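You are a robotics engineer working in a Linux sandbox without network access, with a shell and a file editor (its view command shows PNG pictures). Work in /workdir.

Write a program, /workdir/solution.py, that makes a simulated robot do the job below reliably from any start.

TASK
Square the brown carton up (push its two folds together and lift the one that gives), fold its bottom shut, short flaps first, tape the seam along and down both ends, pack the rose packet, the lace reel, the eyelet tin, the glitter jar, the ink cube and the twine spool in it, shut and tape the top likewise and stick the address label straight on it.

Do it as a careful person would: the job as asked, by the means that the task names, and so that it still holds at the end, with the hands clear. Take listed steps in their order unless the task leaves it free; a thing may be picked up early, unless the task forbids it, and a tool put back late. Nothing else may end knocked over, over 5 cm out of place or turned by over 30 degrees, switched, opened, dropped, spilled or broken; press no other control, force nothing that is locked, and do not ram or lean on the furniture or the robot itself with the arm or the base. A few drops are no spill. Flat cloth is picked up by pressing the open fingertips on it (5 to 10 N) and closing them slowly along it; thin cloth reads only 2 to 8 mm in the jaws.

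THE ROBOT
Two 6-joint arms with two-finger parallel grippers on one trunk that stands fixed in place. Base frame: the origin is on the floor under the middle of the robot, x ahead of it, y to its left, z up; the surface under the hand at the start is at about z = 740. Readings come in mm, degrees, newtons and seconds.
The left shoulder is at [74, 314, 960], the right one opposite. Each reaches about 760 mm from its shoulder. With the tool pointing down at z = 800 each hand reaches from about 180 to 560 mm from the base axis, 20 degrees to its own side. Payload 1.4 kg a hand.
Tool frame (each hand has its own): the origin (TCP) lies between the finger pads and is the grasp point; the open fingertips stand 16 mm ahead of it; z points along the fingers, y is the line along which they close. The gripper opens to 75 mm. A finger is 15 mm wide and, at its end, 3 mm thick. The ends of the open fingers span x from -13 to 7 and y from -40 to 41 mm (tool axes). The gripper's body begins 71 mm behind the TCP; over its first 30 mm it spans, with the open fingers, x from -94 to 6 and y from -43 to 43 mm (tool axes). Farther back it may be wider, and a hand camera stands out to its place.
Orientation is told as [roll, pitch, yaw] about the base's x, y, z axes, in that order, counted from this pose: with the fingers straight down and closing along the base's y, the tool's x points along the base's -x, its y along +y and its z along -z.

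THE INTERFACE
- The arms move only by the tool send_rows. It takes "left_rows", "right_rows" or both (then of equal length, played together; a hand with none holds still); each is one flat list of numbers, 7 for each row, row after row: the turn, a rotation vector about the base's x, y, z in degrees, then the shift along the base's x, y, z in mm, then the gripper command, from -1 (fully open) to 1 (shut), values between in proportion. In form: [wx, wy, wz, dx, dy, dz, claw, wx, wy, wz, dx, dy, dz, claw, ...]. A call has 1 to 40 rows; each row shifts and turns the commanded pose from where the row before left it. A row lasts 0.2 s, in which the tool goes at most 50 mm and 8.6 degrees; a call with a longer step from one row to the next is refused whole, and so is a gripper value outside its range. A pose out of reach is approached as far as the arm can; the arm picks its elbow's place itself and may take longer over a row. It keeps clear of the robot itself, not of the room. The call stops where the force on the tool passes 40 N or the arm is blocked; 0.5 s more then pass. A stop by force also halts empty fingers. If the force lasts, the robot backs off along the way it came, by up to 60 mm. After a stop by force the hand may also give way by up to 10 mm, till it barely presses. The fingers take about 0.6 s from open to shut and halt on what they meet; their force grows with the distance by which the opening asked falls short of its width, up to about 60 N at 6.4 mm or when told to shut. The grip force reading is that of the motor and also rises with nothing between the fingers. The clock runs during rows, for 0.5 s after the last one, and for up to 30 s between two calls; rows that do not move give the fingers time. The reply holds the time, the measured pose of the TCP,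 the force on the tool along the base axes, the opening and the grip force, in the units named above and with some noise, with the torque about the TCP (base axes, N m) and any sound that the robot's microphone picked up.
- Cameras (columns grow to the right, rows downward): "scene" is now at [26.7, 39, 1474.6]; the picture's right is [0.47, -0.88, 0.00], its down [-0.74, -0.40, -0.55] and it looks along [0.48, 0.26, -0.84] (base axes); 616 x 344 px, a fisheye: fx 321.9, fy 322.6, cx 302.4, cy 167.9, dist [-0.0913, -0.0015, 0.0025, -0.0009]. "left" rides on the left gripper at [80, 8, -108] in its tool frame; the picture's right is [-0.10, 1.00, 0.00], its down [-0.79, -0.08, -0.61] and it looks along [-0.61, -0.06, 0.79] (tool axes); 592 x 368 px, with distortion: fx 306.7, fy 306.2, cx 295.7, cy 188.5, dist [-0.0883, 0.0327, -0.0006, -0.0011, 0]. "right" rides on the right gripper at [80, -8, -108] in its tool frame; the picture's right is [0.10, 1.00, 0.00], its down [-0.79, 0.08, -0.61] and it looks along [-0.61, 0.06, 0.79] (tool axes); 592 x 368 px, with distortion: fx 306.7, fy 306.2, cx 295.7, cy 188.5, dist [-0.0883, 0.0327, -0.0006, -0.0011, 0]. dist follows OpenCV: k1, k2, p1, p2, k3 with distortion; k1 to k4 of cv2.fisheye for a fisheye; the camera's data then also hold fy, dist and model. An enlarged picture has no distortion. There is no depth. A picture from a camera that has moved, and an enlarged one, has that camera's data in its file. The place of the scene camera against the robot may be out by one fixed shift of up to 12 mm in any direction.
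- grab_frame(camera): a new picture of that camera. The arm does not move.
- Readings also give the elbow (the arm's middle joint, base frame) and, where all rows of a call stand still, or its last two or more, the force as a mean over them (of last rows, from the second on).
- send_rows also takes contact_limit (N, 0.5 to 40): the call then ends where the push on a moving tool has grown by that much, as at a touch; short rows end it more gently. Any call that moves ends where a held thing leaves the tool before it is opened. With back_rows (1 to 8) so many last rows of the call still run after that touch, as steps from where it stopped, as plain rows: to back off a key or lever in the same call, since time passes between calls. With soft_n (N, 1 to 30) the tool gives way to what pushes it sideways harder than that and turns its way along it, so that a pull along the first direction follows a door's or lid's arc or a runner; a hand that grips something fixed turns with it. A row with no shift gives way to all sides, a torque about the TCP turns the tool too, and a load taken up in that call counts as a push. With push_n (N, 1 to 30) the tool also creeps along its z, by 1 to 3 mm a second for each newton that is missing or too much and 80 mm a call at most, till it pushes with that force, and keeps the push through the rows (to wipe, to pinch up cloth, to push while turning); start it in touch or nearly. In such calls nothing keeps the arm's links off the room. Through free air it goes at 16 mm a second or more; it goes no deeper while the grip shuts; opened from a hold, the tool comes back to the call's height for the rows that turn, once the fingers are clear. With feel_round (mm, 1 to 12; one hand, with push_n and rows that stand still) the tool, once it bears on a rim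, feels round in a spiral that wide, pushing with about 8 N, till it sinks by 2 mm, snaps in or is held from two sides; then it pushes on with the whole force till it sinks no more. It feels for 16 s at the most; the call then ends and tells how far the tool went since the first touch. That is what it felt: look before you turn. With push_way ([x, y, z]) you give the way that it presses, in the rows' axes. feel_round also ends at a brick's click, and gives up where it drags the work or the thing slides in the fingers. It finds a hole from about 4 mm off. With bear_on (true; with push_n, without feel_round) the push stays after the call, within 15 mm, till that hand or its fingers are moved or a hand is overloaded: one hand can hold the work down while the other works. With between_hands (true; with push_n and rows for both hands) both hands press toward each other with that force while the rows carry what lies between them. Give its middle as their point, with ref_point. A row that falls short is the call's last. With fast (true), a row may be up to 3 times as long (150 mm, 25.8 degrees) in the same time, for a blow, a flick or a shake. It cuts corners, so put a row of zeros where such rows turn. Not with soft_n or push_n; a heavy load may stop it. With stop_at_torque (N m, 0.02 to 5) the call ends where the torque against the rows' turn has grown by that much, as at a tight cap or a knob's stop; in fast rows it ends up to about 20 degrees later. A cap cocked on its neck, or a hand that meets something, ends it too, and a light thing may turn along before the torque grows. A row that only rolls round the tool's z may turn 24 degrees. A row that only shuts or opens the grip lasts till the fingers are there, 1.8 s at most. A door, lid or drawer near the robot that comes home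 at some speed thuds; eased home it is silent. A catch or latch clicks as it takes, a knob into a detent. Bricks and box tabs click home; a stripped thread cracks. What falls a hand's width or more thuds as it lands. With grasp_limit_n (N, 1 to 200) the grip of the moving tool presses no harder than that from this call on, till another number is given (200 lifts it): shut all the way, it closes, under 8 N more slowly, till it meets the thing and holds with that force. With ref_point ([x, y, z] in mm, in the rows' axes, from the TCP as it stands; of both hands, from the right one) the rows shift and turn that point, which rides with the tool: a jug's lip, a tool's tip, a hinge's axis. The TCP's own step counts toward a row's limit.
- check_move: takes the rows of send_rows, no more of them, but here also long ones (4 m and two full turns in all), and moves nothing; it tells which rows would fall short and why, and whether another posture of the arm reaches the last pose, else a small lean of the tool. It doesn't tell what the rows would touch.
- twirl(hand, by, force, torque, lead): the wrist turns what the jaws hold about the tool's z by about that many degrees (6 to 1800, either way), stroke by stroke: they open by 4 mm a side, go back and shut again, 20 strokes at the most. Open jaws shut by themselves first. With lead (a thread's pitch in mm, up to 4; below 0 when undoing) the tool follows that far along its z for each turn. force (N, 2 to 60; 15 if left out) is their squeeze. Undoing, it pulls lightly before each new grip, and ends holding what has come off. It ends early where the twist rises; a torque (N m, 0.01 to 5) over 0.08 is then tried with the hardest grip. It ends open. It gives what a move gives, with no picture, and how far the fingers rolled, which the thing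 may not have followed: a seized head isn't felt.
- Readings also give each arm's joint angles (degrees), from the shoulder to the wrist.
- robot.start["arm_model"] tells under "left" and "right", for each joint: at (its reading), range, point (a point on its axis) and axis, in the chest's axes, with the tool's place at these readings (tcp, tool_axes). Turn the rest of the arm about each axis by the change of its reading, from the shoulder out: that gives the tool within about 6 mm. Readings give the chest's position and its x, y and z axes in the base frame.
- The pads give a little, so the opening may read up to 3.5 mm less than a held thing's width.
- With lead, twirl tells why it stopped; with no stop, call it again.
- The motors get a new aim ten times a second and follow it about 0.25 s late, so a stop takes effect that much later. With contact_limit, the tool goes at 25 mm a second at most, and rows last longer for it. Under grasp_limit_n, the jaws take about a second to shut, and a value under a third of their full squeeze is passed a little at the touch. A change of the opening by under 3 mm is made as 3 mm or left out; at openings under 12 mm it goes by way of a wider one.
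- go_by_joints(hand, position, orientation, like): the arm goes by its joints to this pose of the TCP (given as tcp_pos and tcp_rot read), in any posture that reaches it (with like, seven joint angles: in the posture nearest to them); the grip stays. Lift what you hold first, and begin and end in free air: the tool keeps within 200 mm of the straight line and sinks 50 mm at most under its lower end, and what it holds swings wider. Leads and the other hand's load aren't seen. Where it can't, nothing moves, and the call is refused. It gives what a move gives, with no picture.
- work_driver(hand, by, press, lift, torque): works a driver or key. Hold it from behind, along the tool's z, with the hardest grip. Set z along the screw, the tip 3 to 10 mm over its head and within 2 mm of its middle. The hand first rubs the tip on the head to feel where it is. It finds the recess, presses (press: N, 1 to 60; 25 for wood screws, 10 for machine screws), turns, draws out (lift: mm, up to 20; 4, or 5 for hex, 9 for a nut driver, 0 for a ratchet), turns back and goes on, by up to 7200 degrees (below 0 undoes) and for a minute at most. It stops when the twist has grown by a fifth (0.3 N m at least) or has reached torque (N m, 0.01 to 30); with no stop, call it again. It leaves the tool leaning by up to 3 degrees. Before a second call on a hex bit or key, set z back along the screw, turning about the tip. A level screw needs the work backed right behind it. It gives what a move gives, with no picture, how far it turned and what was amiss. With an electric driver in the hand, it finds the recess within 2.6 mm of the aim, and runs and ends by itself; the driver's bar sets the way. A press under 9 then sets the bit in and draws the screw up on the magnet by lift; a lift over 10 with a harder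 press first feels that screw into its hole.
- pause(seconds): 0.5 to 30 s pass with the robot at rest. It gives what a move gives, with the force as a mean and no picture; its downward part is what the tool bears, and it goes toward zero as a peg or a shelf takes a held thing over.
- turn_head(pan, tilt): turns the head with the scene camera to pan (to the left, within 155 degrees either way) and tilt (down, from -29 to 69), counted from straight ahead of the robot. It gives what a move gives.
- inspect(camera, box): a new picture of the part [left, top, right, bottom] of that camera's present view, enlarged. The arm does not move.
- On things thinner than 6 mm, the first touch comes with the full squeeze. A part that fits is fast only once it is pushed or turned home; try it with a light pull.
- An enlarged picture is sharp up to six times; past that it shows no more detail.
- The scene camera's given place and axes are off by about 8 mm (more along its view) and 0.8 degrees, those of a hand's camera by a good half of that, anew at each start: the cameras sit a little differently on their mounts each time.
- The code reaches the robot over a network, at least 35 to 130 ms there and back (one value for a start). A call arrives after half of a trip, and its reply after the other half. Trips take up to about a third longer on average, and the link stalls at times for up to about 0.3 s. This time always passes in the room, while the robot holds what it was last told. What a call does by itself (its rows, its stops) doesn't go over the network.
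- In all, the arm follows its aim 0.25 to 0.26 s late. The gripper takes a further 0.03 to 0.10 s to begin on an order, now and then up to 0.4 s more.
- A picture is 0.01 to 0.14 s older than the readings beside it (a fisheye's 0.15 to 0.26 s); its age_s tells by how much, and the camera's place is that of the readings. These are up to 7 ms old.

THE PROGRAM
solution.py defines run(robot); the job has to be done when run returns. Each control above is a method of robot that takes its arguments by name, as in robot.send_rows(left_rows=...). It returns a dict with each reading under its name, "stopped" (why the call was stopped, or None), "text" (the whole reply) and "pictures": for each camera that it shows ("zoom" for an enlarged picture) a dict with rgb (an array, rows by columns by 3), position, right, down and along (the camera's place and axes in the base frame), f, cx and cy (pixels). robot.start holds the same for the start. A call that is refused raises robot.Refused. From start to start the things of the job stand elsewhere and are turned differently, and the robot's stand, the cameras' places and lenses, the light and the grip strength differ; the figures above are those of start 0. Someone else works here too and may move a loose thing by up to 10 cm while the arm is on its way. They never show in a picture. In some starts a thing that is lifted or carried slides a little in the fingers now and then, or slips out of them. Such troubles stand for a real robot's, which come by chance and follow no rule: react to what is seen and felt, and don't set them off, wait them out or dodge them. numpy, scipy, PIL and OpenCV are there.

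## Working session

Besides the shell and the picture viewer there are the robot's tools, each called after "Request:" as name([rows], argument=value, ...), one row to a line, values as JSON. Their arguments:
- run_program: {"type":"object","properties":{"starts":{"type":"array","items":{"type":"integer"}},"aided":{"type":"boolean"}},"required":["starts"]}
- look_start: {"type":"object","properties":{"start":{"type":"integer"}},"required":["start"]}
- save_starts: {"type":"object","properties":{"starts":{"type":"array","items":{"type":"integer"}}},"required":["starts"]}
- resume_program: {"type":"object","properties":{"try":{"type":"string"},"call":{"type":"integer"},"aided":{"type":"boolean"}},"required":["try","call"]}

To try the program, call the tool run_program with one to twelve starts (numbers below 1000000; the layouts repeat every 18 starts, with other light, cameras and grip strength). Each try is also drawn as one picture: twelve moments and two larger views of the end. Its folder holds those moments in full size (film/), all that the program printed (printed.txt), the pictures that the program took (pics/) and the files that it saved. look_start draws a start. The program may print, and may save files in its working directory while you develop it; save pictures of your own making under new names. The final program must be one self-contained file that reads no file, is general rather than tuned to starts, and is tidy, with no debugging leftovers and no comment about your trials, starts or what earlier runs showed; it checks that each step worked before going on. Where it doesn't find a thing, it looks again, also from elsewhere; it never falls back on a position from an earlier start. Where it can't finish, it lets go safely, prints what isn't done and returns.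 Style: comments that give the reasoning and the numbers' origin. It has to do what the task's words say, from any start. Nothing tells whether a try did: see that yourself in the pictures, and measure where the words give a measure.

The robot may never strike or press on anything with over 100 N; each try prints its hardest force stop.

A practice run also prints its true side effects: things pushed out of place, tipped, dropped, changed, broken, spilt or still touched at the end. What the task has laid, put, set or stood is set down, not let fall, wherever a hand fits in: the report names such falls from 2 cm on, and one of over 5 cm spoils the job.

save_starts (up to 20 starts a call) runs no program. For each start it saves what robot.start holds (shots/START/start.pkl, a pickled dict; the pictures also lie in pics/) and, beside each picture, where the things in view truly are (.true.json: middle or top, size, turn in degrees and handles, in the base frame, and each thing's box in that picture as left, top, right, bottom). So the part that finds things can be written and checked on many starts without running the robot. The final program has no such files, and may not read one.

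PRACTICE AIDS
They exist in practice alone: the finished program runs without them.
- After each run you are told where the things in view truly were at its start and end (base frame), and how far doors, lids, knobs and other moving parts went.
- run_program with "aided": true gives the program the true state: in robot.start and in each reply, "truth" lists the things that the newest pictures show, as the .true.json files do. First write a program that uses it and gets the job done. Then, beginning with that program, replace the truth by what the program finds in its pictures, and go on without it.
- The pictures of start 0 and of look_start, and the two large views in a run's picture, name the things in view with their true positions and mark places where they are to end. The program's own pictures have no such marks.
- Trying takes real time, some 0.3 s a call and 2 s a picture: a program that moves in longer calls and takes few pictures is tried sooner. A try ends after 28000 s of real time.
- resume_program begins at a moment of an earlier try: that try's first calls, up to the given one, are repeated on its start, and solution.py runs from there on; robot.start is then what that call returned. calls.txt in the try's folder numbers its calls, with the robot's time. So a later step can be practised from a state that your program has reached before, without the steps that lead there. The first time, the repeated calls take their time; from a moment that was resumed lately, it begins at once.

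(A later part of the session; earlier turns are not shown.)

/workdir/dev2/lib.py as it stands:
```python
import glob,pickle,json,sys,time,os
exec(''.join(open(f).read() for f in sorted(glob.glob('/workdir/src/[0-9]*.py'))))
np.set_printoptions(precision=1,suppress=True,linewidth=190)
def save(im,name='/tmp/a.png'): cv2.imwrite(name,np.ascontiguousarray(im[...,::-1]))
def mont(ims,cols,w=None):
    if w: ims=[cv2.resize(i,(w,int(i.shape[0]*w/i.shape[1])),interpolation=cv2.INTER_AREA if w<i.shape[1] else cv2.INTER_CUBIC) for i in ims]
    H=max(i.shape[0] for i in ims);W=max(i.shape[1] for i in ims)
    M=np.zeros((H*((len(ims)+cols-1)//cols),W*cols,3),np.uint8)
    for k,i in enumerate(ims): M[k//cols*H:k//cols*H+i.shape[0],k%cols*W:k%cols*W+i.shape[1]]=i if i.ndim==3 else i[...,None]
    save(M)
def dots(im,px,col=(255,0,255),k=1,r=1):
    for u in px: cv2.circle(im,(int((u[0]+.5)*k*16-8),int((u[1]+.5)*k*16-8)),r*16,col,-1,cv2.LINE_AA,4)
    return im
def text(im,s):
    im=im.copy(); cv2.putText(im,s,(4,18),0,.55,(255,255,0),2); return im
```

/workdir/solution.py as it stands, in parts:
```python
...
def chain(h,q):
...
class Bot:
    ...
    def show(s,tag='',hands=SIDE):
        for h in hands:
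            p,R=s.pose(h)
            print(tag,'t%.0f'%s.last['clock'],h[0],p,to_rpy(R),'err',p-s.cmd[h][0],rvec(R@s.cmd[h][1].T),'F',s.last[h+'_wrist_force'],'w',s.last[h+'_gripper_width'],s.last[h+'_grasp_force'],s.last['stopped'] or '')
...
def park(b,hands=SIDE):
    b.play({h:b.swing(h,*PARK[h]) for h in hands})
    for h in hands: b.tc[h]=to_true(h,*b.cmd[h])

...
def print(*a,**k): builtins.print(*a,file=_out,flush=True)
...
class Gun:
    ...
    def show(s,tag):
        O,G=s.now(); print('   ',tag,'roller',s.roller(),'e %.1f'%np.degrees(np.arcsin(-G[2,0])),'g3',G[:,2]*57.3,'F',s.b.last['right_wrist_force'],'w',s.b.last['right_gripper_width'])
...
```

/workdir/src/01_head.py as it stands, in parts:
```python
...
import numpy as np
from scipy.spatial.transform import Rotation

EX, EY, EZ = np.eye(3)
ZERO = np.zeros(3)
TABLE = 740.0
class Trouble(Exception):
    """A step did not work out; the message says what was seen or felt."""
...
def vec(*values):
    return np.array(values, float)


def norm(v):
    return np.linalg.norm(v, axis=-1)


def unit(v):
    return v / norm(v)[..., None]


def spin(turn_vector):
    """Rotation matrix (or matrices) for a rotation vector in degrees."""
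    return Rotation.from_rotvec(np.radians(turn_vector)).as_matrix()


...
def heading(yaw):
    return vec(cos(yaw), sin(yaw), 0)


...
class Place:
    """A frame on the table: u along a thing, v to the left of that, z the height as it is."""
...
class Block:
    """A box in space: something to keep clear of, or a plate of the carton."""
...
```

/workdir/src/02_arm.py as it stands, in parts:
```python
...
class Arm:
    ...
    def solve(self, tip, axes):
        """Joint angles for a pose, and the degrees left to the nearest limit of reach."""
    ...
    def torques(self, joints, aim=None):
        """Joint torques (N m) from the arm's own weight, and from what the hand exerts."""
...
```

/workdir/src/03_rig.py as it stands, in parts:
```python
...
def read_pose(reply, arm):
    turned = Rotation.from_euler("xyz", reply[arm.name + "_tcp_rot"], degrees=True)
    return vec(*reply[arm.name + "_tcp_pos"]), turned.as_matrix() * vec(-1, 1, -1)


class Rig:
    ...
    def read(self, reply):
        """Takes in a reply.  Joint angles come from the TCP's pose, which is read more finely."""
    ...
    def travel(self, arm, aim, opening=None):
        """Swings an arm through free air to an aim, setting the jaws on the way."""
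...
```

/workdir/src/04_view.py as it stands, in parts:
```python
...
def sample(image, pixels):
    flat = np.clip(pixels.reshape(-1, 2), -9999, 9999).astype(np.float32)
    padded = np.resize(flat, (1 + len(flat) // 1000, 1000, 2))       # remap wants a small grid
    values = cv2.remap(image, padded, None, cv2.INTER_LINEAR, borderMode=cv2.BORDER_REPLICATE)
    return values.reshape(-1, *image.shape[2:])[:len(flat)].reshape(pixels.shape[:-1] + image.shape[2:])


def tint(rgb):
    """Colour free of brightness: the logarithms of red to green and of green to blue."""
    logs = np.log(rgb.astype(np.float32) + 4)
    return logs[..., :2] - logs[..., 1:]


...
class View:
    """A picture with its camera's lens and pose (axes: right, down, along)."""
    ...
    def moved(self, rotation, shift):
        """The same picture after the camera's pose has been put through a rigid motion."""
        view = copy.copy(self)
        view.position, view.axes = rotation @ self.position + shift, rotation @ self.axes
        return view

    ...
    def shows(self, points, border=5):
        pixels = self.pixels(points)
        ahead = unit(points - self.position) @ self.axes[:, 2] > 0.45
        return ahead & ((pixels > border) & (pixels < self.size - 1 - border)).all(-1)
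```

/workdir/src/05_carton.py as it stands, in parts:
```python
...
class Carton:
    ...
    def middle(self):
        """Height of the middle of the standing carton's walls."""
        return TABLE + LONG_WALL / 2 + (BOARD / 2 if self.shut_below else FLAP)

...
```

View /tmp/a.png

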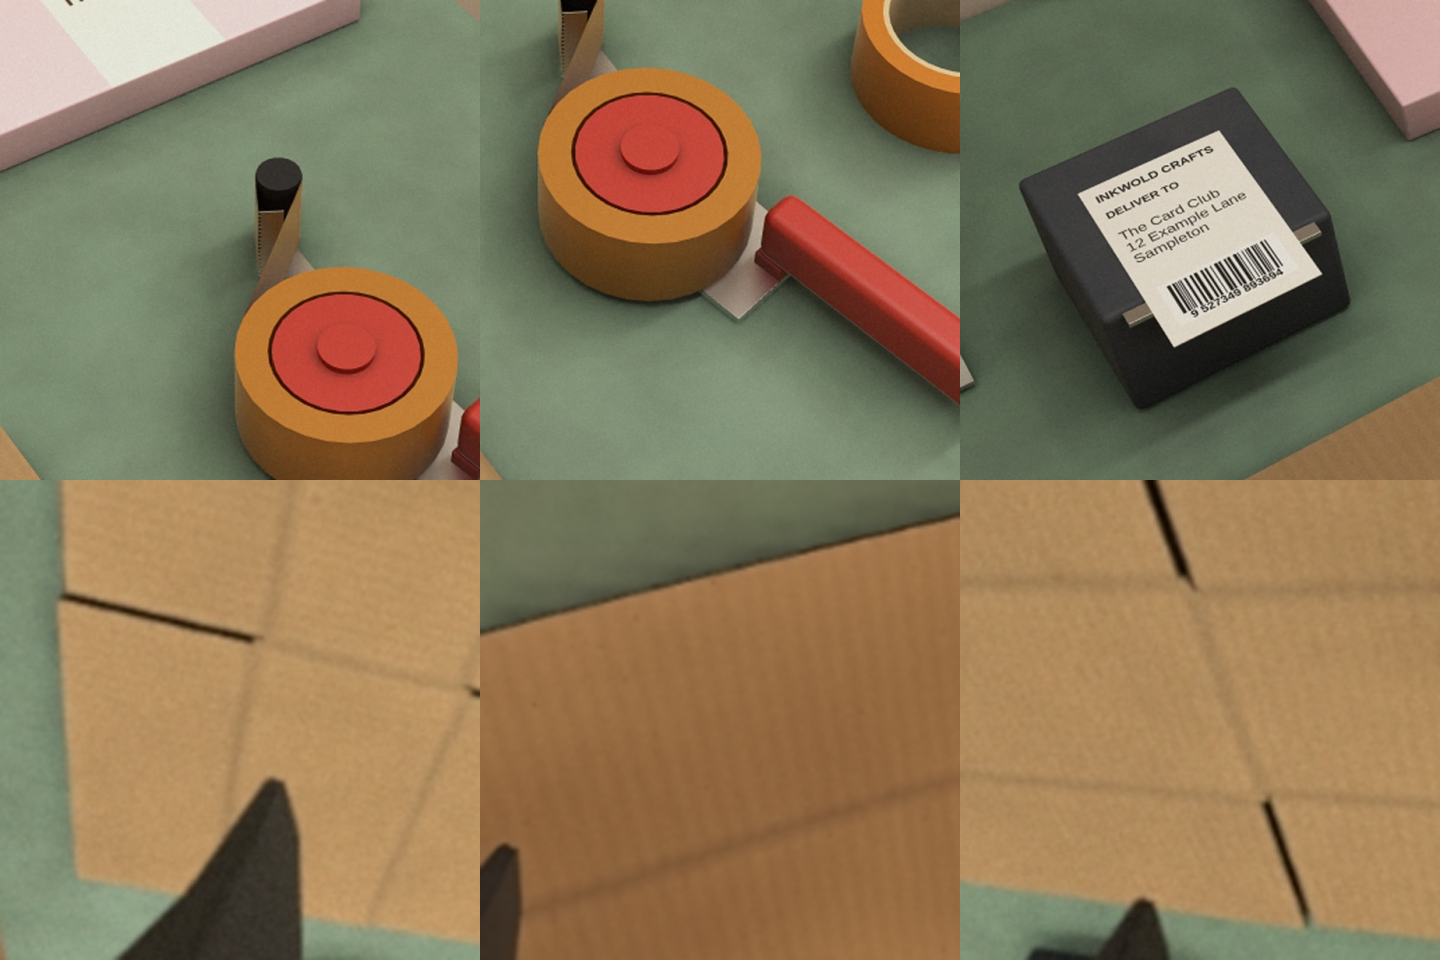

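```bash
cd /workdir/src
cat > 06_eyes.py <<'E'


# -------------------------------------------------------------------------------- cameras

HEAD = dict(pan=-4, tilt=60)          # the fisheye then takes in the whole table
CARTON_TINT = vec(0.39, 0.17)         # of the board, less that of the table in the same picture


def flat_outline():
    """Points round the flat carton's upper layer, as (u, v, z), with their outward normals."""
    fold = LENGTH / 2 + WIDTH - LENGTH                  # where the two upper walls meet
    far, long, short = LENGTH / 2 + WIDTH, LONG_WALL / 2 + FLAP, SHORT_WALL / 2 + FLAP
    low, high = TABLE + 2 * BOARD, TABLE + 13.5         # the layers gape by 2 degrees
    left, right = -LENGTH / 2 + FLAP_SLIT, far - FLAP_SLIT
    lines = [((-LENGTH / 2, -42, low), (-LENGTH / 2, 42, low), -EX), ((far, -45, high), (far, 45, high), EX)]
    for s in (-1, 1):
        lines += [((fold + 8, s * long, high), (right - 5, s * long, high), s * EY),
                  ((right, s * 58, high), (right, s * (long - 5), high), EX),
                  ((left, s * 55, low), (left, s * (short - 5), low), -EX),
                  ((left + 5, s * long, TABLE + BOARD), (fold - 8, s * long, TABLE + BOARD), s * EY)]
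    points, normals = [], []
    for a, b, normal in lines:
        count = int(norm(vec(*a) - b) / 8)
        points += list(np.linspace(a, b, count))
        normals += [normal] * count
    return np.array(points), np.array(normals)


def across_edges(view, points, tangents, normals):
    """Where model edge points fall in a picture, and the outward direction there."""
    pixels = view.pixels(points)
    along = unit(view.pixels(points + tangents) - pixels + 1e-9)
    across = along[:, ::-1] * vec(-1, 1)
    outward = ((view.pixels(points + normals) - pixels) * across).sum(1)
    return pixels, across * np.where(outward < 0, -1, 1)[:, None]


def profiles(image, pixels, across, steps):
    """The image along short lines across edges, each the mean of three such lines."""
    lines = pixels[:, None] + steps[:, None] * across[:, None]
    along = (across[:, ::-1] * vec(-1, 1))[:, None]
    return sum(sample(image, lines + k * along) for k in (-1.5, 0, 1.5)) / 3


def steepest(slopes, steps, reach):
    """Offset and height of the highest peak of each row, favouring those near the middle."""
    best = np.clip(np.argmax(slopes * np.exp(-(steps / reach)**2 / 2), 1), 1, len(steps) - 2)
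    a, b, c = (slopes[np.arange(len(best)), best + k] for k in (-1, 0, 1))
    part = np.clip((a - c) / (2 * np.minimum(a - 2 * b + c, -1e-6)), -1, 1)
    return steps[best] + part * (steps[1] - steps[0]), b


class Cameras:
    """Takes pictures and puts them in their true places; finds those places to begin with."""

    def __init__(self, rig):
        self.rig = rig
        self.errors = {name: np.zeros(6) for name in ("scene", "left", "right")}   # shift, turn
        self.table_tints = {}
        self.latest = {}              # each camera's last whole picture, for aiming zooms

    def take(self, arm=None, around=None):
        """A picture from the scene camera or a hand's, enlarged round some points if given."""
        name, robot = arm.name if arm else "scene", self.rig.robot
        if around is None or arm or name not in self.latest:
            self.latest[name] = self.register(robot.grab_frame(camera=name)["pictures"][name], arm)
        whole = self.corrected(self.latest[name])
        if around is None:
            return whole
        pixels = whole.pixels(np.array(around))
        low = np.clip(pixels.min(0), 0, whole.size - 30)
        high = np.clip(pixels.max(0), low + 29, whole.size - 1)
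        box = [int(side) for side in (*low, *high)]
        return self.corrected(self.register(robot.inspect(camera=name, box=box)["pictures"]["zoom"], arm))

    def register(self, picture, arm):
        view = View(picture)
        view.camera, view.arm = arm.name if arm else "scene", arm
        view.as_read = view.position, view.axes
        if arm:
            weight, exerted = arm.torques(arm.reading, arm.aim)
            view.reading, view.load = arm.reading, weight - exerted
            view.tool = arm.chain(arm.reading)[:2]
        return view

    def corrected(self, view):
        view, error = copy.copy(view), self.errors[view.camera]
        position, axes = view.as_read
        if view.arm is None:
            view.position, view.axes = position + error[:3], spin(error[3:]) @ axes
        else:
            arm, (read_tip, read_axes) = view.arm, view.tool
            tip, tool = arm.chain(view.reading + arm.offsets + arm.sag * view.load)[:2]
            view.position = tip + tool @ (read_axes.T @ (position - read_tip) + error[:3])
            view.axes = tool @ spin(error[3:]) @ read_axes.T @ axes
        return view

    def learn_table_tint(self, views, points):
        """The table is the greenest thing that many of these points on it show."""
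        tints = np.concatenate([tint(sample(view.rgb, view.pixels(points[view.shows(points)])))
                                for view in views])
        tints = tints[tints[:, 0] < np.percentile(tints[:, 0], 25) + 0.06]
        self.table_tints[views[0].camera] = np.median(tints, 0)

    def tints(self, view, rgb):
        """Tints in which the table is zero, so that a camera's colour cast drops out."""
        return tint(rgb) - self.table_tints[view.camera]

    def plan_view(self, view, xs, ys, z=TABLE):
        """The picture laid out on a level plane: rows follow xs, columns ys."""
        grid = np.stack(np.meshgrid(xs, ys, [z], indexing="ij"), -1)[:, :, 0]
        return sample(view.rgb, view.pixels(grid)) * view.shows(grid, 1)[..., None]

    def find_flat_carton(self):
        """Slides and turns a rectangle over the board-coloured part of the table."""
        view = self.take()
        xs, ys = np.arange(0, 900, 4.0), np.arange(-800, 700, 4.0)
        if "scene" not in self.table_tints:
            spots = [(x, y, TABLE) for x in range(300, 620, 10) for y in range(-500, 360, 10)]
            self.learn_table_tint([view], vec(*spots))
        board = norm(self.tints(view, self.plan_view(view, xs, ys, TABLE + 8)) - CARTON_TINT) < 0.2
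        cells = np.stack(np.meshgrid(*[np.arange(-280, 281, 4.0)] * 2, indexing="ij"), -1)
        half = vec(LENGTH + WIDTH, LONG_WALL + 2 * FLAP) / 2
        best = (0, None)
        for yaw in range(-178, 0, 2):                   # the bottom flaps face the robot
            beyond = (np.abs(cells @ Place(ZERO, yaw).axes[:2, :2]) - half).max(-1)
            pattern = np.select([beyond < 0, beyond < 25], [1, -1]) / (beyond < 0).sum()
            scores = cv2.filter2D(board.astype(np.float32), -1, pattern.astype(np.float32),
                                  borderType=cv2.BORDER_CONSTANT)
            i, j = np.unravel_index(scores.argmax(), scores.shape)
            if scores[i, j] > best[0]:
                best = scores[i, j], Place(vec(xs[i], ys[j], 0) - heading(yaw) * WIDTH / 2, yaw)
        if best[0] < 0.6:
            raise Trouble("no flat carton is to be seen")
        return best[1]

    def flat_edges(self, view, place, reach):
        """Outline points of the flat carton, the pixels where they show, and the normals there."""
        outline, normals = flat_outline()
        points, normals = place.centre + outline @ place.axes.T, normals @ place.axes.T
        pixels, across = across_edges(view, points, np.cross(normals, EZ), normals)
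        steps = np.arange(-reach - 2, reach + 2.1, 0.5)
        colours = profiles(view.rgb.astype(np.float32), pixels, across, steps)
        brown = colours[..., 0] - np.exp(self.table_tints[view.camera][0]) * colours[..., 1]
        offsets, _ = steepest(-gaussian_filter1d(brown, 2, order=1), steps, reach)
        found = pixels + offsets[:, None] * across
        sides = self.tints(view, profiles(view.rgb.astype(np.float32), found, across, vec(-4, 7)))
        good = (view.shows(points, 10) & (np.abs(offsets) < reach)
                & (norm(sides[:, 0] - CARTON_TINT) < 0.2) & (norm(sides[:, 1]) < 0.12))
        return outline[good], found[good], across[good]

    def viewpoints(self, arm, place, count):
        """Postures, as unlike as can be, in which a hand's camera sees much of the flat carton."""
        lens = self.register(self.rig.robot.start["pictures"][arm.name], None)
        start_tip, start_axes = read_pose(self.rig.robot.start, arm)
        start_tip = start_tip + TIP_AHEAD * start_axes[:, 2]
        outline, normals = flat_outline()
        outline = place.centre + outline @ place.axes.T
        random = np.random.default_rng(1)
        postures = random.uniform((-20, -20, 40, -10, 35, -105), (85, 70, 150, 80, 145, 105), (20000, 6))
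        tips, axes = arm.chain(postures)[:2]
        near = (axes[:, 2, 2] < -0.4) & (tips[:, 2] < 1020) & (tips[:, 0] > 220) & (tips[:, 2] > 840)
        postures, tips, axes = postures[near], tips[near], axes[near]
        usable = []
        for i in np.flatnonzero(self.rig.gap(arm, postures, FULL_OPEN) > 25):
            rotation = axes[i] @ start_axes.T
            view = lens.moved(rotation, tips[i] - rotation @ start_tip)
            seen = (view.shows(outline, 25) & (view.pixels(outline)[:, 1] < 175)    # above the fingers
                    & (norm(outline - view.position) < 520))
            if min((seen & (np.abs(normals[:, k]) > 0.5)).sum() for k in (0, 1)) >= 16:
                usable.append(postures[i])
        if len(usable) < count:
            raise Trouble(f"the {arm.name} hand's camera gets no view of the carton")
        usable, weights = np.array(usable), vec(1, 1, 1, 1, 1, 0.6)
        chosen, tour = [usable.mean(0)], [arm.joints]
        while len(chosen) <= count:
            apart = norm((usable[:, None] - chosen) * weights).min(1)
            chosen.append(usable[apart.argmax()])
        chosen = chosen[1:]
        while chosen:
            tour.append(chosen.pop(int(np.argmin(norm((chosen - tour[-1]) * weights)))))
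        return tour[1:]
E
sed -i 's/^from scipy.spatial.transform import Rotation$/from scipy.ndimage import gaussian_filter1d\nfrom scipy.spatial.transform import Rotation/' 01_head.py
cd ../dev2
cat > spy.py <<'E'


# ---- dev harness
import pickle, builtins, time, base64, traceback, json
np.set_printoptions(precision=1, suppress=True, linewidth=200)
_out = open('out.txt', 'w')
def log(*a): builtins.print(*a, file=_out, flush=True)
class Spy:
    def __init__(s, robot, n=0):
        s.robot, s.n, s.start, s.Refused = robot, n, robot.start, robot.Refused
        s.truth, s.clock, s.now = {}, robot.start.get('clock', 0), {}; s.note(robot.start)
    def note(s, r):
        if r.get('truth'):
            s.now = {t['name']: t for t in r['truth']}; s.truth.update(s.now)
        s.clock = r.get('clock', s.clock)
        for l in r.get('text', '').split('\n'):
            if 'out of reach' in l: log('   !', s.n, l[:160])
        if r.get('stopped'): log('   ! stopped', s.n, str(r['stopped'])[:100])
    def __getattr__(s, name):
        f = getattr(s.robot, name)
        def call(**k):
            s.n += 1; r = f(**k); s.note(r); return r
        return call
def freeze(o):
    if isinstance(o, Spy): return ('@spy',)
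    if isinstance(o, Arm): return ('@arm', o.name)
    if isinstance(o, Rig): return ('@rig',)
    if type(o).__name__ in ('Cameras', 'Eyes', 'TrueEyes'): return ('@eyes',)
    if isinstance(o, dict): return ('@dict', [(freeze(k), freeze(v)) for k, v in o.items()])
    if isinstance(o, (list, tuple)): return ('@list' if isinstance(o, list) else '@tuple', [freeze(v) for v in o])
    if hasattr(o, '__dict__') and type(o).__name__ in globals(): return ('@obj', type(o).__name__, freeze(vars(o)))
    return o
def thaw(o, refs):
    if not isinstance(o, tuple): return o
    if o[0] == '@dict': return {thaw(k, refs): thaw(v, refs) for k, v in o[1]}
    if o[0] == '@list': return [thaw(v, refs) for v in o[1]]
    if o[0] == '@tuple': return tuple(thaw(v, refs) for v in o[1])
    if o[0] == '@obj':
        x = object.__new__(globals()[o[1]]); vars(x).update(thaw(o[2], refs)); return x
    return refs[o[-1]]
E
cat > t1.py <<'E'
def run(robot):
    spy=Spy(robot); rig=Rig(spy); eyes=Cameras(rig); t0=time.time()
    rig.park(); rig.read(spy.turn_head(**HEAD)); log(list(rig.reply.keys())[-3:], list(rig.reply.get('pictures',{})))
    D=dict(views=[],tiles=[],track=[]); place=eyes.find_flat_carton(); D['whole']=eyes.latest['scene']; D['place']=place
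    log(place.centre,place.yaw,spy.truth['brown carton']['centre'],spy.truth['brown carton']['yaw'],eyes.table_tints)
    for u in (-15,185): D['views'].append(eyes.take(around=[place(u+a,b,TABLE) for a in (-135,135) for b in (-165,165)]))
    for y in (330,0,-330,-600):
        for x in (340,600): D['tiles'].append(eyes.take(around=[vec(x+a,y+b,TABLE) for a in (-160,160) for b in (-190,190)]))
    rig.obstacles['back']=[Block(vec(900,0,900),np.eye(3),(340,900,300))]
    for arm in rig.arms:
        for q in eyes.viewpoints(arm,place,9):
            q0=arm.reading; rig.travel(arm,Aim(*arm.chain(q)[:2]),75); D['views'].append(eyes.take(arm))
            D['track'].append((arm.name,q0,arm.solve(arm.told[0]+16*arm.told[1][:,2],arm.told[1])[0],arm.reading))
        rig.park(arm)
    D['after']=eyes.take(); D['truth']=spy.truth; D['tints']=eyes.table_tints
    pickle.dump(freeze(D),open('D.pkl','wb')); log('calls',spy.n,spy.clock,time.time()-t0)
E
cat > mk.sh <<'E'
#!/bin/bash
# joins src and the given dev parts into solution.py
cd /workdir/dev2; cat ../src/[0-9]*.py "$@" > ../solution.py; python3 -m py_compile ../solution.py
E
chmod +x mk.sh; ./mk.sh spy.py t1.py; cd ..; python3 - <<'E'
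exec(open('dev2/lib.py').read())
for n in (0,6,14):
    s=pickle.load(open(f'shots/{n}/start.pkl','rb'))
    class R: start=s
    rig=Rig(R); e=Cameras(rig)
    for a in rig.arms: a.reading=PARKED.copy()
    rig.obstacles['back']=[Block(vec(900,0,900),np.eye(3),(340,900,300))]
    for a in rig.arms:
        t=time.time(); q=e.viewpoints(a,Place({0:vec(405,35,0),6:vec(300,-190,0),14:vec(505,-100,0)}[n],-90),9); print(n,a.name,time.time()-t,np.min(q,0),np.max(q,0))
E
```

```text
0 left 0.6100530624389648 [ -19.9  -19.9   44.7   -3.2   36.5 -100.4] [ 82.8  52.4 144.8  78.7 141.9 104.5]
0 right 0.5311298370361328 [ -19.9  -19.9   42.4    4.1   38.1 -100.4] [ 82.1  61.3 148.7  79.2 142.9 104.5]
6 left 0.5057129859924316 [   6.3  -10.2   40.4   -2.7   36.1 -102.4] [ 75.6  55.5 142.   76.7 127.7 104.9]
6 right 0.5419793128967285 [ -19.9  -19.9   65.2   19.9   39.1 -104.3] [ 83.9  46.4 149.6  78.7 143.3 104.5]
14 left 0.5127272605895996 [  -9.1  -16.1   44.5   -1.1   36.5 -103.7] [ 80.7  52.4 143.4  78.3 143.7  99.5]
14 right 0.5134952068328857 [ -17.4  -17.3   44.7   -8.6   36.2 -101.7] [ 80.7  52.4 143.6  78.3 144.6  99.8]
```

Request:
run_program(starts=[0,1,4,8,14,17], aided=true)

```text
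start 0: the program ran to its end; ended at 99 s after 53 calls; force stops 0; side effects: none; picture: runs/051_start0/film.png
truly, at the start (base frame, mm): brown carton middle [405.0, 35.0, 742.0], turned -90.0 degrees; rose packet middle [387.0, 220.0, 757.0], turned 75.0 degrees; brown carton inside top [360.0, 35.0, 828.0], turned -90.0 degrees; lace reel middle [267.0, 219.0, 753.0], turned 16.0 degrees; eyelet tin middle [332.0, 386.0, 753.0], turned 11.0 degrees; glitter jar middle [620.0, 325.0, 759.0], turned 45.0 degrees; ink cube middle [603.0, 218.0, 752.0], turned 109.0 degrees; twine spool middle [607.0, 117.0, 759.0], turned -140.0 degrees; address label middle [640.0, -180.0, 815.0], turned -90.0 degrees; brown carton back bottom flap middle [311.0, -135.0, 752.0], turned to 0.0 degrees (shut 90.0, open 0.0); brown carton front bottom flap middle [311.0, 35.0, 742.0], turned to 0.0 degrees (shut 90.0, open 0.0); brown carton left bottom flap middle [315.0, 70.0, 749.0], turned to 0.0 degrees (shut 90.0, open 0.0); brown carton back wall middle [405.0, -135.0, 752.0], turned to 178.0 degrees (shut 90.0, open 0.0); brown carton left wall middle [405.0, 70.0, 749.0], turned to 2.0 degrees (shut 90.0, open 0.0); brown carton back top flap middle [499.0, -135.0, 752.0], turned to 0.0 degrees (shut 90.0, open 0.0); second stapler arm middle [417.0, 485.0, 781.0], turned to -0.0 degrees (shut 0.0, open 9.0)
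truly, at the end (base frame, mm): rose packet middle [387.0, 220.0, 757.0], turned 75.0 degrees; brown carton inside top [360.0, 35.0, 828.0], turned -90.0 degrees; lace reel middle [267.0, 219.0, 753.0], turned 16.0 degrees; eyelet tin middle [332.0, 386.0, 753.0], turned 11.0 degrees; glitter jar middle [620.0, 325.0, 759.0], turned 45.0 degrees; ink cube middle [603.0, 218.0, 752.0], turned 109.0 degrees; twine spool middle [607.0, 117.0, 759.0], turned -140.0 degrees; address label middle [640.0, -180.0, 815.0], turned -90.0 degrees; second stapler arm middle [417.0, 485.0, 781.0], turned to -0.0 degrees (shut 0.0, open 9.0); parcel tape roll middle [435.0, -590.0, 764.0], turned -90.0 degrees; stapler middle [415.0, 485.0, 756.0], turned -5.0 degrees; red tape gun middle [419.0, -416.0, 769.0], turned 10.0 degrees
truly, parts that move: brown carton back bottom flap turns from 90 (shut) to 0 (open) degrees: 0 at the start, 0 to 0 on the way, 0 at the end; brown carton front bottom flap turns from 90 (shut) to 0 (open) degrees: 0 at the start, 0 to 0 on the way, 0 at the end; brown carton left bottom flap turns from 90 (shut) to 0 (open) degrees: 0 at the start, 0 to 0 on the way, 0 at the end; brown carton back wall turns from 90 (shut) to 0 (open) degrees: 178 at the start, 178 to 178 on the way, 178 at the end; brown carton left wall turns from 90 (shut) to 0 (open) degrees: 2 at the start, 2 to 2 on the way, 2 at the end; brown carton back top flap turns from 90 (shut) to 0 (open) degrees: 0 at the start, 0 to 0 on the way, 0 at the end; second stapler arm turns from 0 (shut) to 9 (open) degrees: -0 at the start, -0 to -0 on the way, -0 at the end; brown carton front top flap turns from 90 (shut) to 0 (open) degrees: 0 at the start, 0 to 0 on the way, 0 at the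 end

start 1: the program ran to its end; ended at 91 s after 53 calls; force stops 0; side effects: none; picture: runs/051_start1/film.png
truly, at the start (base frame, mm): brown carton middle [454.0, 7.0, 742.0], turned -78.0 degrees; rose packet middle [617.0, 363.0, 757.0], turned 134.0 degrees; brown carton inside top [410.0, -2.0, 828.0], turned -78.0 degrees; lace reel middle [335.0, 168.0, 753.0], turned 90.0 degrees; eyelet tin middle [420.0, 217.0, 753.0], turned 70.0 degrees; glitter jar middle [414.0, 353.0, 759.0], turned 172.0 degrees; ink cube middle [559.0, 221.0, 752.0], turned 86.0 degrees; twine spool middle [633.0, 150.0, 759.0], turned -155.0 degrees; address label middle [711.0, -242.0, 815.0], turned -111.0 degrees; brown carton front bottom flap middle [362.0, -12.0, 742.0], turned to 0.0 degrees (shut 90.0, open 0.0); brown carton left bottom flap middle [359.0, 24.0, 749.0], turned to 0.0 degrees (shut 90.0, open 0.0); brown carton back bottom flap middle [397.0, -178.0, 752.0], turned to 0.0 degrees (shut 90.0, open 0.0); brown carton left wall middle [447.0, 42.0, 749.0], turned to 2.0 degrees (shut 90.0, open 0.0); brown carton back wall middle [488.0, -159.0, 752.0], turned to 178.0 degrees (shut 90.0, open 0.0); second stapler arm middle [466.0, 435.0, 781.0], turned to -0.0 degrees (shut 0.0, open 9.0); brown carton front top flap middle [546.0, 27.0, 742.0], turned to 0.0 degrees (shut 90.0, open 0.0)
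truly, at the end (base frame, mm): rose packet middle [617.0, 363.0, 757.0], turned 134.0 degrees; brown carton inside top [410.0, -2.0, 828.0], turned -78.0 degrees; lace reel middle [335.0, 168.0, 753.0], turned 90.0 degrees; eyelet tin middle [420.0, 217.0, 753.0], turned 70.0 degrees; glitter jar middle [414.0, 353.0, 759.0], turned 172.0 degrees; ink cube middle [559.0, 221.0, 752.0], turned 86.0 degrees; twine spool middle [633.0, 150.0, 759.0], turned -155.0 degrees; address label middle [711.0, -242.0, 815.0], turned -111.0 degrees; second stapler arm middle [466.0, 435.0, 781.0], turned to -0.0 degrees (shut 0.0, open 9.0); red tape gun middle [449.0, -459.0, 769.0], turned 3.0 degrees; parcel tape roll middle [485.0, -640.0, 764.0], turned -90.0 degrees
truly, parts that move: brown carton front bottom flap turns from 90 (shut) to 0 (open) degrees: 0 at the start, 0 to 0 on the way, 0 at the end; brown carton left bottom flap turns from 90 (shut) to 0 (open) degrees: 0 at the start, 0 to 0 on the way, 0 at the end; brown carton back bottom flap turns from 90 (shut) to 0 (open) degrees: 0 at the start, 0 to 0 on the way, 0 at the end; brown carton left wall turns from 90 (shut) to 0 (open) degrees: 2 at the start, 2 to 2 on the way, 2 at the end; brown carton back wall turns from 90 (shut) to 0 (open) degrees: 178 at the start, 178 to 178 on the way, 178 at the end; second stapler arm turns from 0 (shut) to 9 (open) degrees: -0 at the start, -0 to -0 on the way, -0 at the end; brown carton front top flap turns from 90 (shut) to 0 (open) degrees: 0 at the start, 0 to 0 on the way, 0 at the end; brown carton left top flap turns from 90 (shut) to 0 (open) degrees: 0 at the start, 0 to 0 on the way, 0 at the end

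start 4: the program ran to its end; ended at 94 s after 53 calls; force stops 0; side effects: none; picture: runs/051_start4/film.png
truly, at the start (base frame, mm): brown carton middle [413.0, -99.0, 742.0], turned -98.0 degrees; rose packet middle [594.0, -120.0, 757.0], turned -95.0 degrees; brown carton inside top [369.0, -94.0, 828.0], turned -98.0 degrees; lace reel middle [300.0, 111.0, 753.0], turned -5.0 degrees; eyelet tin middle [248.0, 195.0, 753.0], turned 177.0 degrees; glitter jar middle [523.0, 183.0, 759.0], turned -97.0 degrees; ink cube middle [386.0, 158.0, 752.0], turned -32.0 degrees; twine spool middle [528.0, 278.0, 759.0], turned 117.0 degrees; address label middle [626.0, -309.0, 815.0], turned -55.0 degrees; brown carton back bottom flap middle [298.0, -255.0, 752.0], turned to 0.0 degrees (shut 90.0, open 0.0); brown carton front bottom flap middle [320.0, -87.0, 742.0], turned to 0.0 degrees (shut 90.0, open 0.0); brown carton back wall middle [391.0, -268.0, 752.0], turned to 178.0 degrees (shut 90.0, open 0.0); brown carton left bottom flap middle [329.0, -53.0, 749.0], turned to 0.0 degrees (shut 90.0, open 0.0); brown carton left wall middle [418.0, -65.0, 749.0], turned to 2.0 degrees (shut 90.0, open 0.0); brown carton back top flap middle [484.0, -280.0, 752.0], turned to 0.0 degrees (shut 90.0, open 0.0); brown carton front top flap middle [506.0, -112.0, 742.0], turned to 0.0 degrees (shut 90.0, open 0.0)
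truly, at the end (base frame, mm): brown carton middle [413.0, -99.0, 742.0], turned -98.0 degrees; rose packet middle [594.0, -120.0, 757.0], turned -95.0 degrees; brown carton inside top [369.0, -94.0, 828.0], turned -98.0 degrees; lace reel middle [300.0, 111.0, 753.0], turned -5.0 degrees; eyelet tin middle [248.0, 195.0, 753.0], turned 177.0 degrees; glitter jar middle [523.0, 183.0, 759.0], turned -97.0 degrees; ink cube middle [386.0, 158.0, 752.0], turned -32.0 degrees; twine spool middle [528.0, 278.0, 759.0], turned 117.0 degrees; address label middle [626.0, -309.0, 815.0], turned -55.0 degrees; second stapler arm middle [416.0, 385.0, 781.0], turned to -0.0 degrees (shut 0.0, open 9.0); parcel tape roll middle [435.0, -690.0, 764.0], turned -90.0 degrees; red tape gun middle [435.0, -522.0, 769.0], turned 1.0 degrees; stapler middle [415.0, 385.0, 756.0], turned -5.0 degrees
truly, parts that move: brown carton back bottom flap turns from 90 (shut) to 0 (open) degrees: 0 at the start, 0 to 0 on the way, 0 at the end; brown carton front bottom flap turns from 90 (shut) to 0 (open) degrees: 0 at the start, 0 to 0 on the way, 0 at the end; brown carton back wall turns from 90 (shut) to 0 (open) degrees: 178 at the start, 178 to 178 on the way, 178 at the end; brown carton left bottom flap turns from 90 (shut) to 0 (open) degrees: 0 at the start, 0 to 0 on the way, 0 at the end; brown carton left wall turns from 90 (shut) to 0 (open) degrees: 2 at the start, 2 to 2 on the way, 2 at the end; brown carton back top flap turns from 90 (shut) to 0 (open) degrees: 0 at the start, 0 to 0 on the way, 0 at the end; brown carton front top flap turns from 90 (shut) to 0 (open) degrees: 0 at the start, 0 to 0 on the way, 0 at the end; second stapler arm turns from 0 (shut)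 to 9 (open) degrees: -0 at the start, -0 to -0 on the way, -0 at the end

start 8: the program crashed; ended at 8 s after 4 calls; force stops 0; side effects: none; picture: runs/051_start8/film.png
truly, at the start (base frame, mm): rose packet middle [439.0, 13.0, 757.0], turned 17.0 degrees; brown carton inside top [399.0, -180.0, 828.0], turned -106.0 degrees; lace reel middle [314.0, 35.0, 753.0], turned 154.0 degrees; eyelet tin middle [280.0, 141.0, 753.0], turned 138.0 degrees; glitter jar middle [381.0, 131.0, 759.0], turned 12.0 degrees; ink cube middle [624.0, -254.0, 752.0], turned 113.0 degrees; twine spool middle [541.0, -8.0, 759.0], turned -46.0 degrees; address label middle [657.0, -388.0, 815.0], turned -104.0 degrees; brown carton back bottom flap middle [304.0, -329.0, 752.0], turned to 0.0 degrees (shut 90.0, open 0.0); brown carton left bottom flap middle [366.0, -134.0, 749.0], turned to 0.0 degrees (shut 90.0, open 0.0); brown carton front bottom flap middle [352.0, -166.0, 742.0], turned to 0.0 degrees (shut 90.0, open 0.0); brown carton back wall middle [394.0, -356.0, 752.0], turned to 178.0 degrees (shut 90.0, open 0.0); second stapler arm middle [416.0, 285.0, 781.0], turned to -0.0 degrees (shut 0.0, open 9.0); brown carton left wall middle [452.0, -159.0, 749.0], turned to 2.0 degrees (shut 90.0, open 0.0); stapler middle [415.0, 285.0, 756.0], turned -5.0 degrees; brown carton back top flap middle [484.0, -382.0, 752.0], turned to 0.0 degrees (shut 90.0, open 0.0)
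truly, at the end (base frame, mm): rose packet middle [439.0, 13.0, 757.0], turned 17.0 degrees; brown carton inside top [399.0, -180.0, 828.0], turned -106.0 degrees; lace reel middle [314.0, 35.0, 753.0], turned 154.0 degrees; eyelet tin middle [280.0, 141.0, 753.0], turned 138.0 degrees; glitter jar middle [381.0, 131.0, 759.0], turned 12.0 degrees; ink cube middle [624.0, -254.0, 752.0], turned 113.0 degrees; twine spool middle [541.0, -8.0, 759.0], turned -46.0 degrees; address label middle [657.0, -388.0, 815.0], turned -104.0 degrees; brown carton back bottom flap middle [304.0, -329.0, 752.0], turned to 0.0 degrees (shut 90.0, open 0.0); brown carton back wall middle [394.0, -356.0, 752.0], turned to 178.0 degrees (shut 90.0, open 0.0); red tape gun middle [489.0, -605.0, 769.0], turned 13.0 degrees
truly, parts that move: brown carton back bottom flap turns from 90 (shut) to 0 (open) degrees: 0 at the start, 0 to 0 on the way, 0 at the end; brown carton left bottom flap turns from 90 (shut) to 0 (open) degrees: 0 at the start, 0 to 0 on the way, 0 at the end; brown carton front bottom flap turns from 90 (shut) to 0 (open) degrees: 0 at the start, 0 to 0 on the way, 0 at the end; brown carton back wall turns from 90 (shut) to 0 (open) degrees: 178 at the start, 178 to 178 on the way, 178 at the end; second stapler arm turns from 0 (shut) to 9 (open) degrees: -0 at the start, -0 to -0 on the way, -0 at the end; brown carton left wall turns from 90 (shut) to 0 (open) degrees: 2 at the start, 2 to 2 on the way, 2 at the end; brown carton back top flap turns from 90 (shut) to 0 (open) degrees: 0 at the start, 0 to 0 on the way, 0 at the end; brown carton front top flap turns from 90 (shut) to 0 (open) degrees: 0 at the start, 0 to 0 on the way, 0 at the end
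Traceback (most recent call last):
  File "solution.py", line 858, in run
    log(place.centre,place.yaw,spy.truth['brown carton']['centre'],spy.truth['brown carton']['yaw'],eyes.table_tints)
                               ~~~~~~~~~^^^^^^^^^^^^^^^^
KeyError: 'brown carton'

start 14: the program ran to its end; ended at 90 s after 53 calls; force stops 0; side effects: none; picture: runs/051_start14/film.png
truly, at the start (base frame, mm): brown carton middle [505.0, -165.0, 742.0], turned -90.0 degrees; rose packet middle [646.0, 40.0, 757.0], turned 150.0 degrees; brown carton inside top [460.0, -165.0, 828.0], turned -90.0 degrees; lace reel middle [485.0, 186.0, 753.0], turned 102.0 degrees; eyelet tin middle [664.0, 211.0, 753.0], turned 176.0 degrees; glitter jar middle [377.0, 236.0, 759.0], turned 6.0 degrees; ink cube middle [691.0, -208.0, 752.0], turned 174.0 degrees; twine spool middle [433.0, -5.0, 759.0], turned 9.0 degrees; address label middle [740.0, -380.0, 815.0], turned -90.0 degrees; brown carton back bottom flap middle [411.0, -335.0, 752.0], turned to 0.0 degrees (shut 90.0, open 0.0); brown carton front bottom flap middle [411.0, -165.0, 742.0], turned to 0.0 degrees (shut 90.0, open 0.0); brown carton left bottom flap middle [415.0, -130.0, 749.0], turned to 0.0 degrees (shut 90.0, open 0.0); brown carton back wall middle [505.0, -335.0, 752.0], turned to 178.0 degrees (shut 90.0, open 0.0); brown carton left wall middle [505.0, -130.0, 749.0], turned to 2.0 degrees (shut 90.0, open 0.0); second stapler arm middle [516.0, 285.0, 781.0], turned to -0.0 degrees (shut 0.0, open 9.0); stapler middle [515.0, 285.0, 756.0], turned -5.0 degrees
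truly, at the end (base frame, mm): rose packet middle [646.0, 40.0, 757.0], turned 150.0 degrees; brown carton inside top [460.0, -165.0, 828.0], turned -90.0 degrees; lace reel middle [485.0, 186.0, 753.0], turned 102.0 degrees; eyelet tin middle [664.0, 211.0, 753.0], turned 176.0 degrees; glitter jar middle [377.0, 236.0, 759.0], turned 6.0 degrees; ink cube middle [691.0, -208.0, 752.0], turned 174.0 degrees; twine spool middle [433.0, -5.0, 759.0], turned 9.0 degrees; address label middle [740.0, -380.0, 815.0], turned -90.0 degrees; brown carton right bottom flap middle [415.0, -370.0, 745.0], turned to -0.0 degrees (shut 90.0, open 0.0); brown carton back bottom flap middle [411.0, -335.0, 752.0], turned to 0.0 degrees (shut 90.0, open 0.0)
truly, parts that move: brown carton back bottom flap turns from 90 (shut) to 0 (open) degrees: 0 at the start, 0 to 0 on the way, 0 at the end; brown carton front bottom flap turns from 90 (shut) to 0 (open) degrees: 0 at the start, 0 to 0 on the way, 0 at the end; brown carton left bottom flap turns from 90 (shut) to 0 (open) degrees: 0 at the start, 0 to 0 on the way, 0 at the end; brown carton back wall turns from 90 (shut) to 0 (open) degrees: 178 at the start, 178 to 178 on the way, 178 at the end; brown carton left wall turns from 90 (shut) to 0 (open) degrees: 2 at the start, 2 to 2 on the way, 2 at the end; second stapler arm turns from 0 (shut) to 9 (open) degrees: -0 at the start, -0 to -0 on the way, -0 at the end; brown carton back top flap turns from 90 (shut) to 0 (open) degrees: 0 at the start, 0 to 0 on the way, 0 at the end; brown carton front top flap turns from 90 (shut) to 0 (open) degrees: 0 at the start, 0 to 0 on the way, 0 at the end

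start 17: the program ran to its end; ended at 90 s after 53 calls; force stops 0; side effects: none; picture: runs/051_start17/film.png
truly, at the start (base frame, mm): brown carton middle [286.0, -82.0, 742.0], turned -80.0 degrees; rose packet middle [342.0, 130.0, 757.0], turned -176.0 degrees; brown carton inside top [242.0, -90.0, 828.0], turned -80.0 degrees; lace reel middle [289.0, 284.0, 753.0], turned -155.0 degrees; eyelet tin middle [235.0, 154.0, 753.0], turned 135.0 degrees; glitter jar middle [385.0, 227.0, 759.0], turned -175.0 degrees; ink cube middle [557.0, 225.0, 752.0], turned 162.0 degrees; twine spool middle [555.0, 132.0, 759.0], turned 96.0 degrees; address label middle [570.0, -327.0, 815.0], turned -98.0 degrees; second stapler arm middle [366.0, 385.0, 781.0], turned to -0.0 degrees (shut 0.0, open 9.0); stapler middle [365.0, 385.0, 756.0], turned -5.0 degrees; brown carton left wall middle [279.0, -47.0, 749.0], turned to 2.0 degrees (shut 90.0, open 0.0); brown carton left bottom flap middle [191.0, -63.0, 749.0], turned to 0.0 degrees (shut 90.0, open 0.0); brown carton front bottom flap middle [193.0, -98.0, 742.0], turned to 0.0 degrees (shut 90.0, open 0.0); brown carton left top flap middle [368.0, -31.0, 749.0], turned to 0.0 degrees (shut 90.0, open 0.0); brown carton front top flap middle [378.0, -65.0, 742.0], turned to 0.0 degrees (shut 90.0, open 0.0)
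truly, at the end (base frame, mm): rose packet middle [342.0, 130.0, 757.0], turned -176.0 degrees; brown carton inside top [242.0, -90.0, 828.0], turned -80.0 degrees; lace reel middle [289.0, 284.0, 753.0], turned -155.0 degrees; eyelet tin middle [235.0, 154.0, 753.0], turned 135.0 degrees; glitter jar middle [385.0, 227.0, 759.0], turned -175.0 degrees; ink cube middle [557.0, 225.0, 752.0], turned 162.0 degrees; twine spool middle [555.0, 132.0, 759.0], turned 96.0 degrees; address label middle [570.0, -327.0, 815.0], turned -98.0 degrees; second stapler arm middle [366.0, 385.0, 781.0], turned to -0.0 degrees (shut 0.0, open 9.0); red tape gun middle [357.0, -460.0, 769.0], turned -1.0 degrees; parcel tape roll middle [385.0, -690.0, 764.0], turned -90.0 degrees; stapler middle [365.0, 385.0, 756.0], turned -5.0 degrees; brown carton back bottom flap middle [224.0, -266.0, 752.0], turned to 0.0 degrees (shut 90.0, open 0.0)
truly, parts that move: second stapler arm turns from 0 (shut) to 9 (open) degrees: -0 at the start, -0 to -0 on the way, -0 at the end; brown carton left wall turns from 90 (shut) to 0 (open) degrees: 2 at the start, 2 to 2 on the way, 2 at the end; brown carton left bottom flap turns from 90 (shut) to 0 (open) degrees: 0 at the start, 0 to 0 on the way, 0 at the end; brown carton front bottom flap turns from 90 (shut) to 0 (open) degrees: 0 at the start, 0 to 0 on the way, 0 at the end; brown carton left top flap turns from 90 (shut) to 0 (open) degrees: 0 at the start, 0 to 0 on the way, 0 at the end; brown carton front top flap turns from 90 (shut) to 0 (open) degrees: 0 at the start, 0 to 0 on the way, 0 at the end; brown carton back wall turns from 90 (shut) to 0 (open) degrees: 178 at the start, 178 to 178 on the way, 178 at the end; brown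 carton back bottom flap turns from 90 (shut) to 0 (open) degrees: 0 at the start, 0 to 0 on the way, 0 at the end
```

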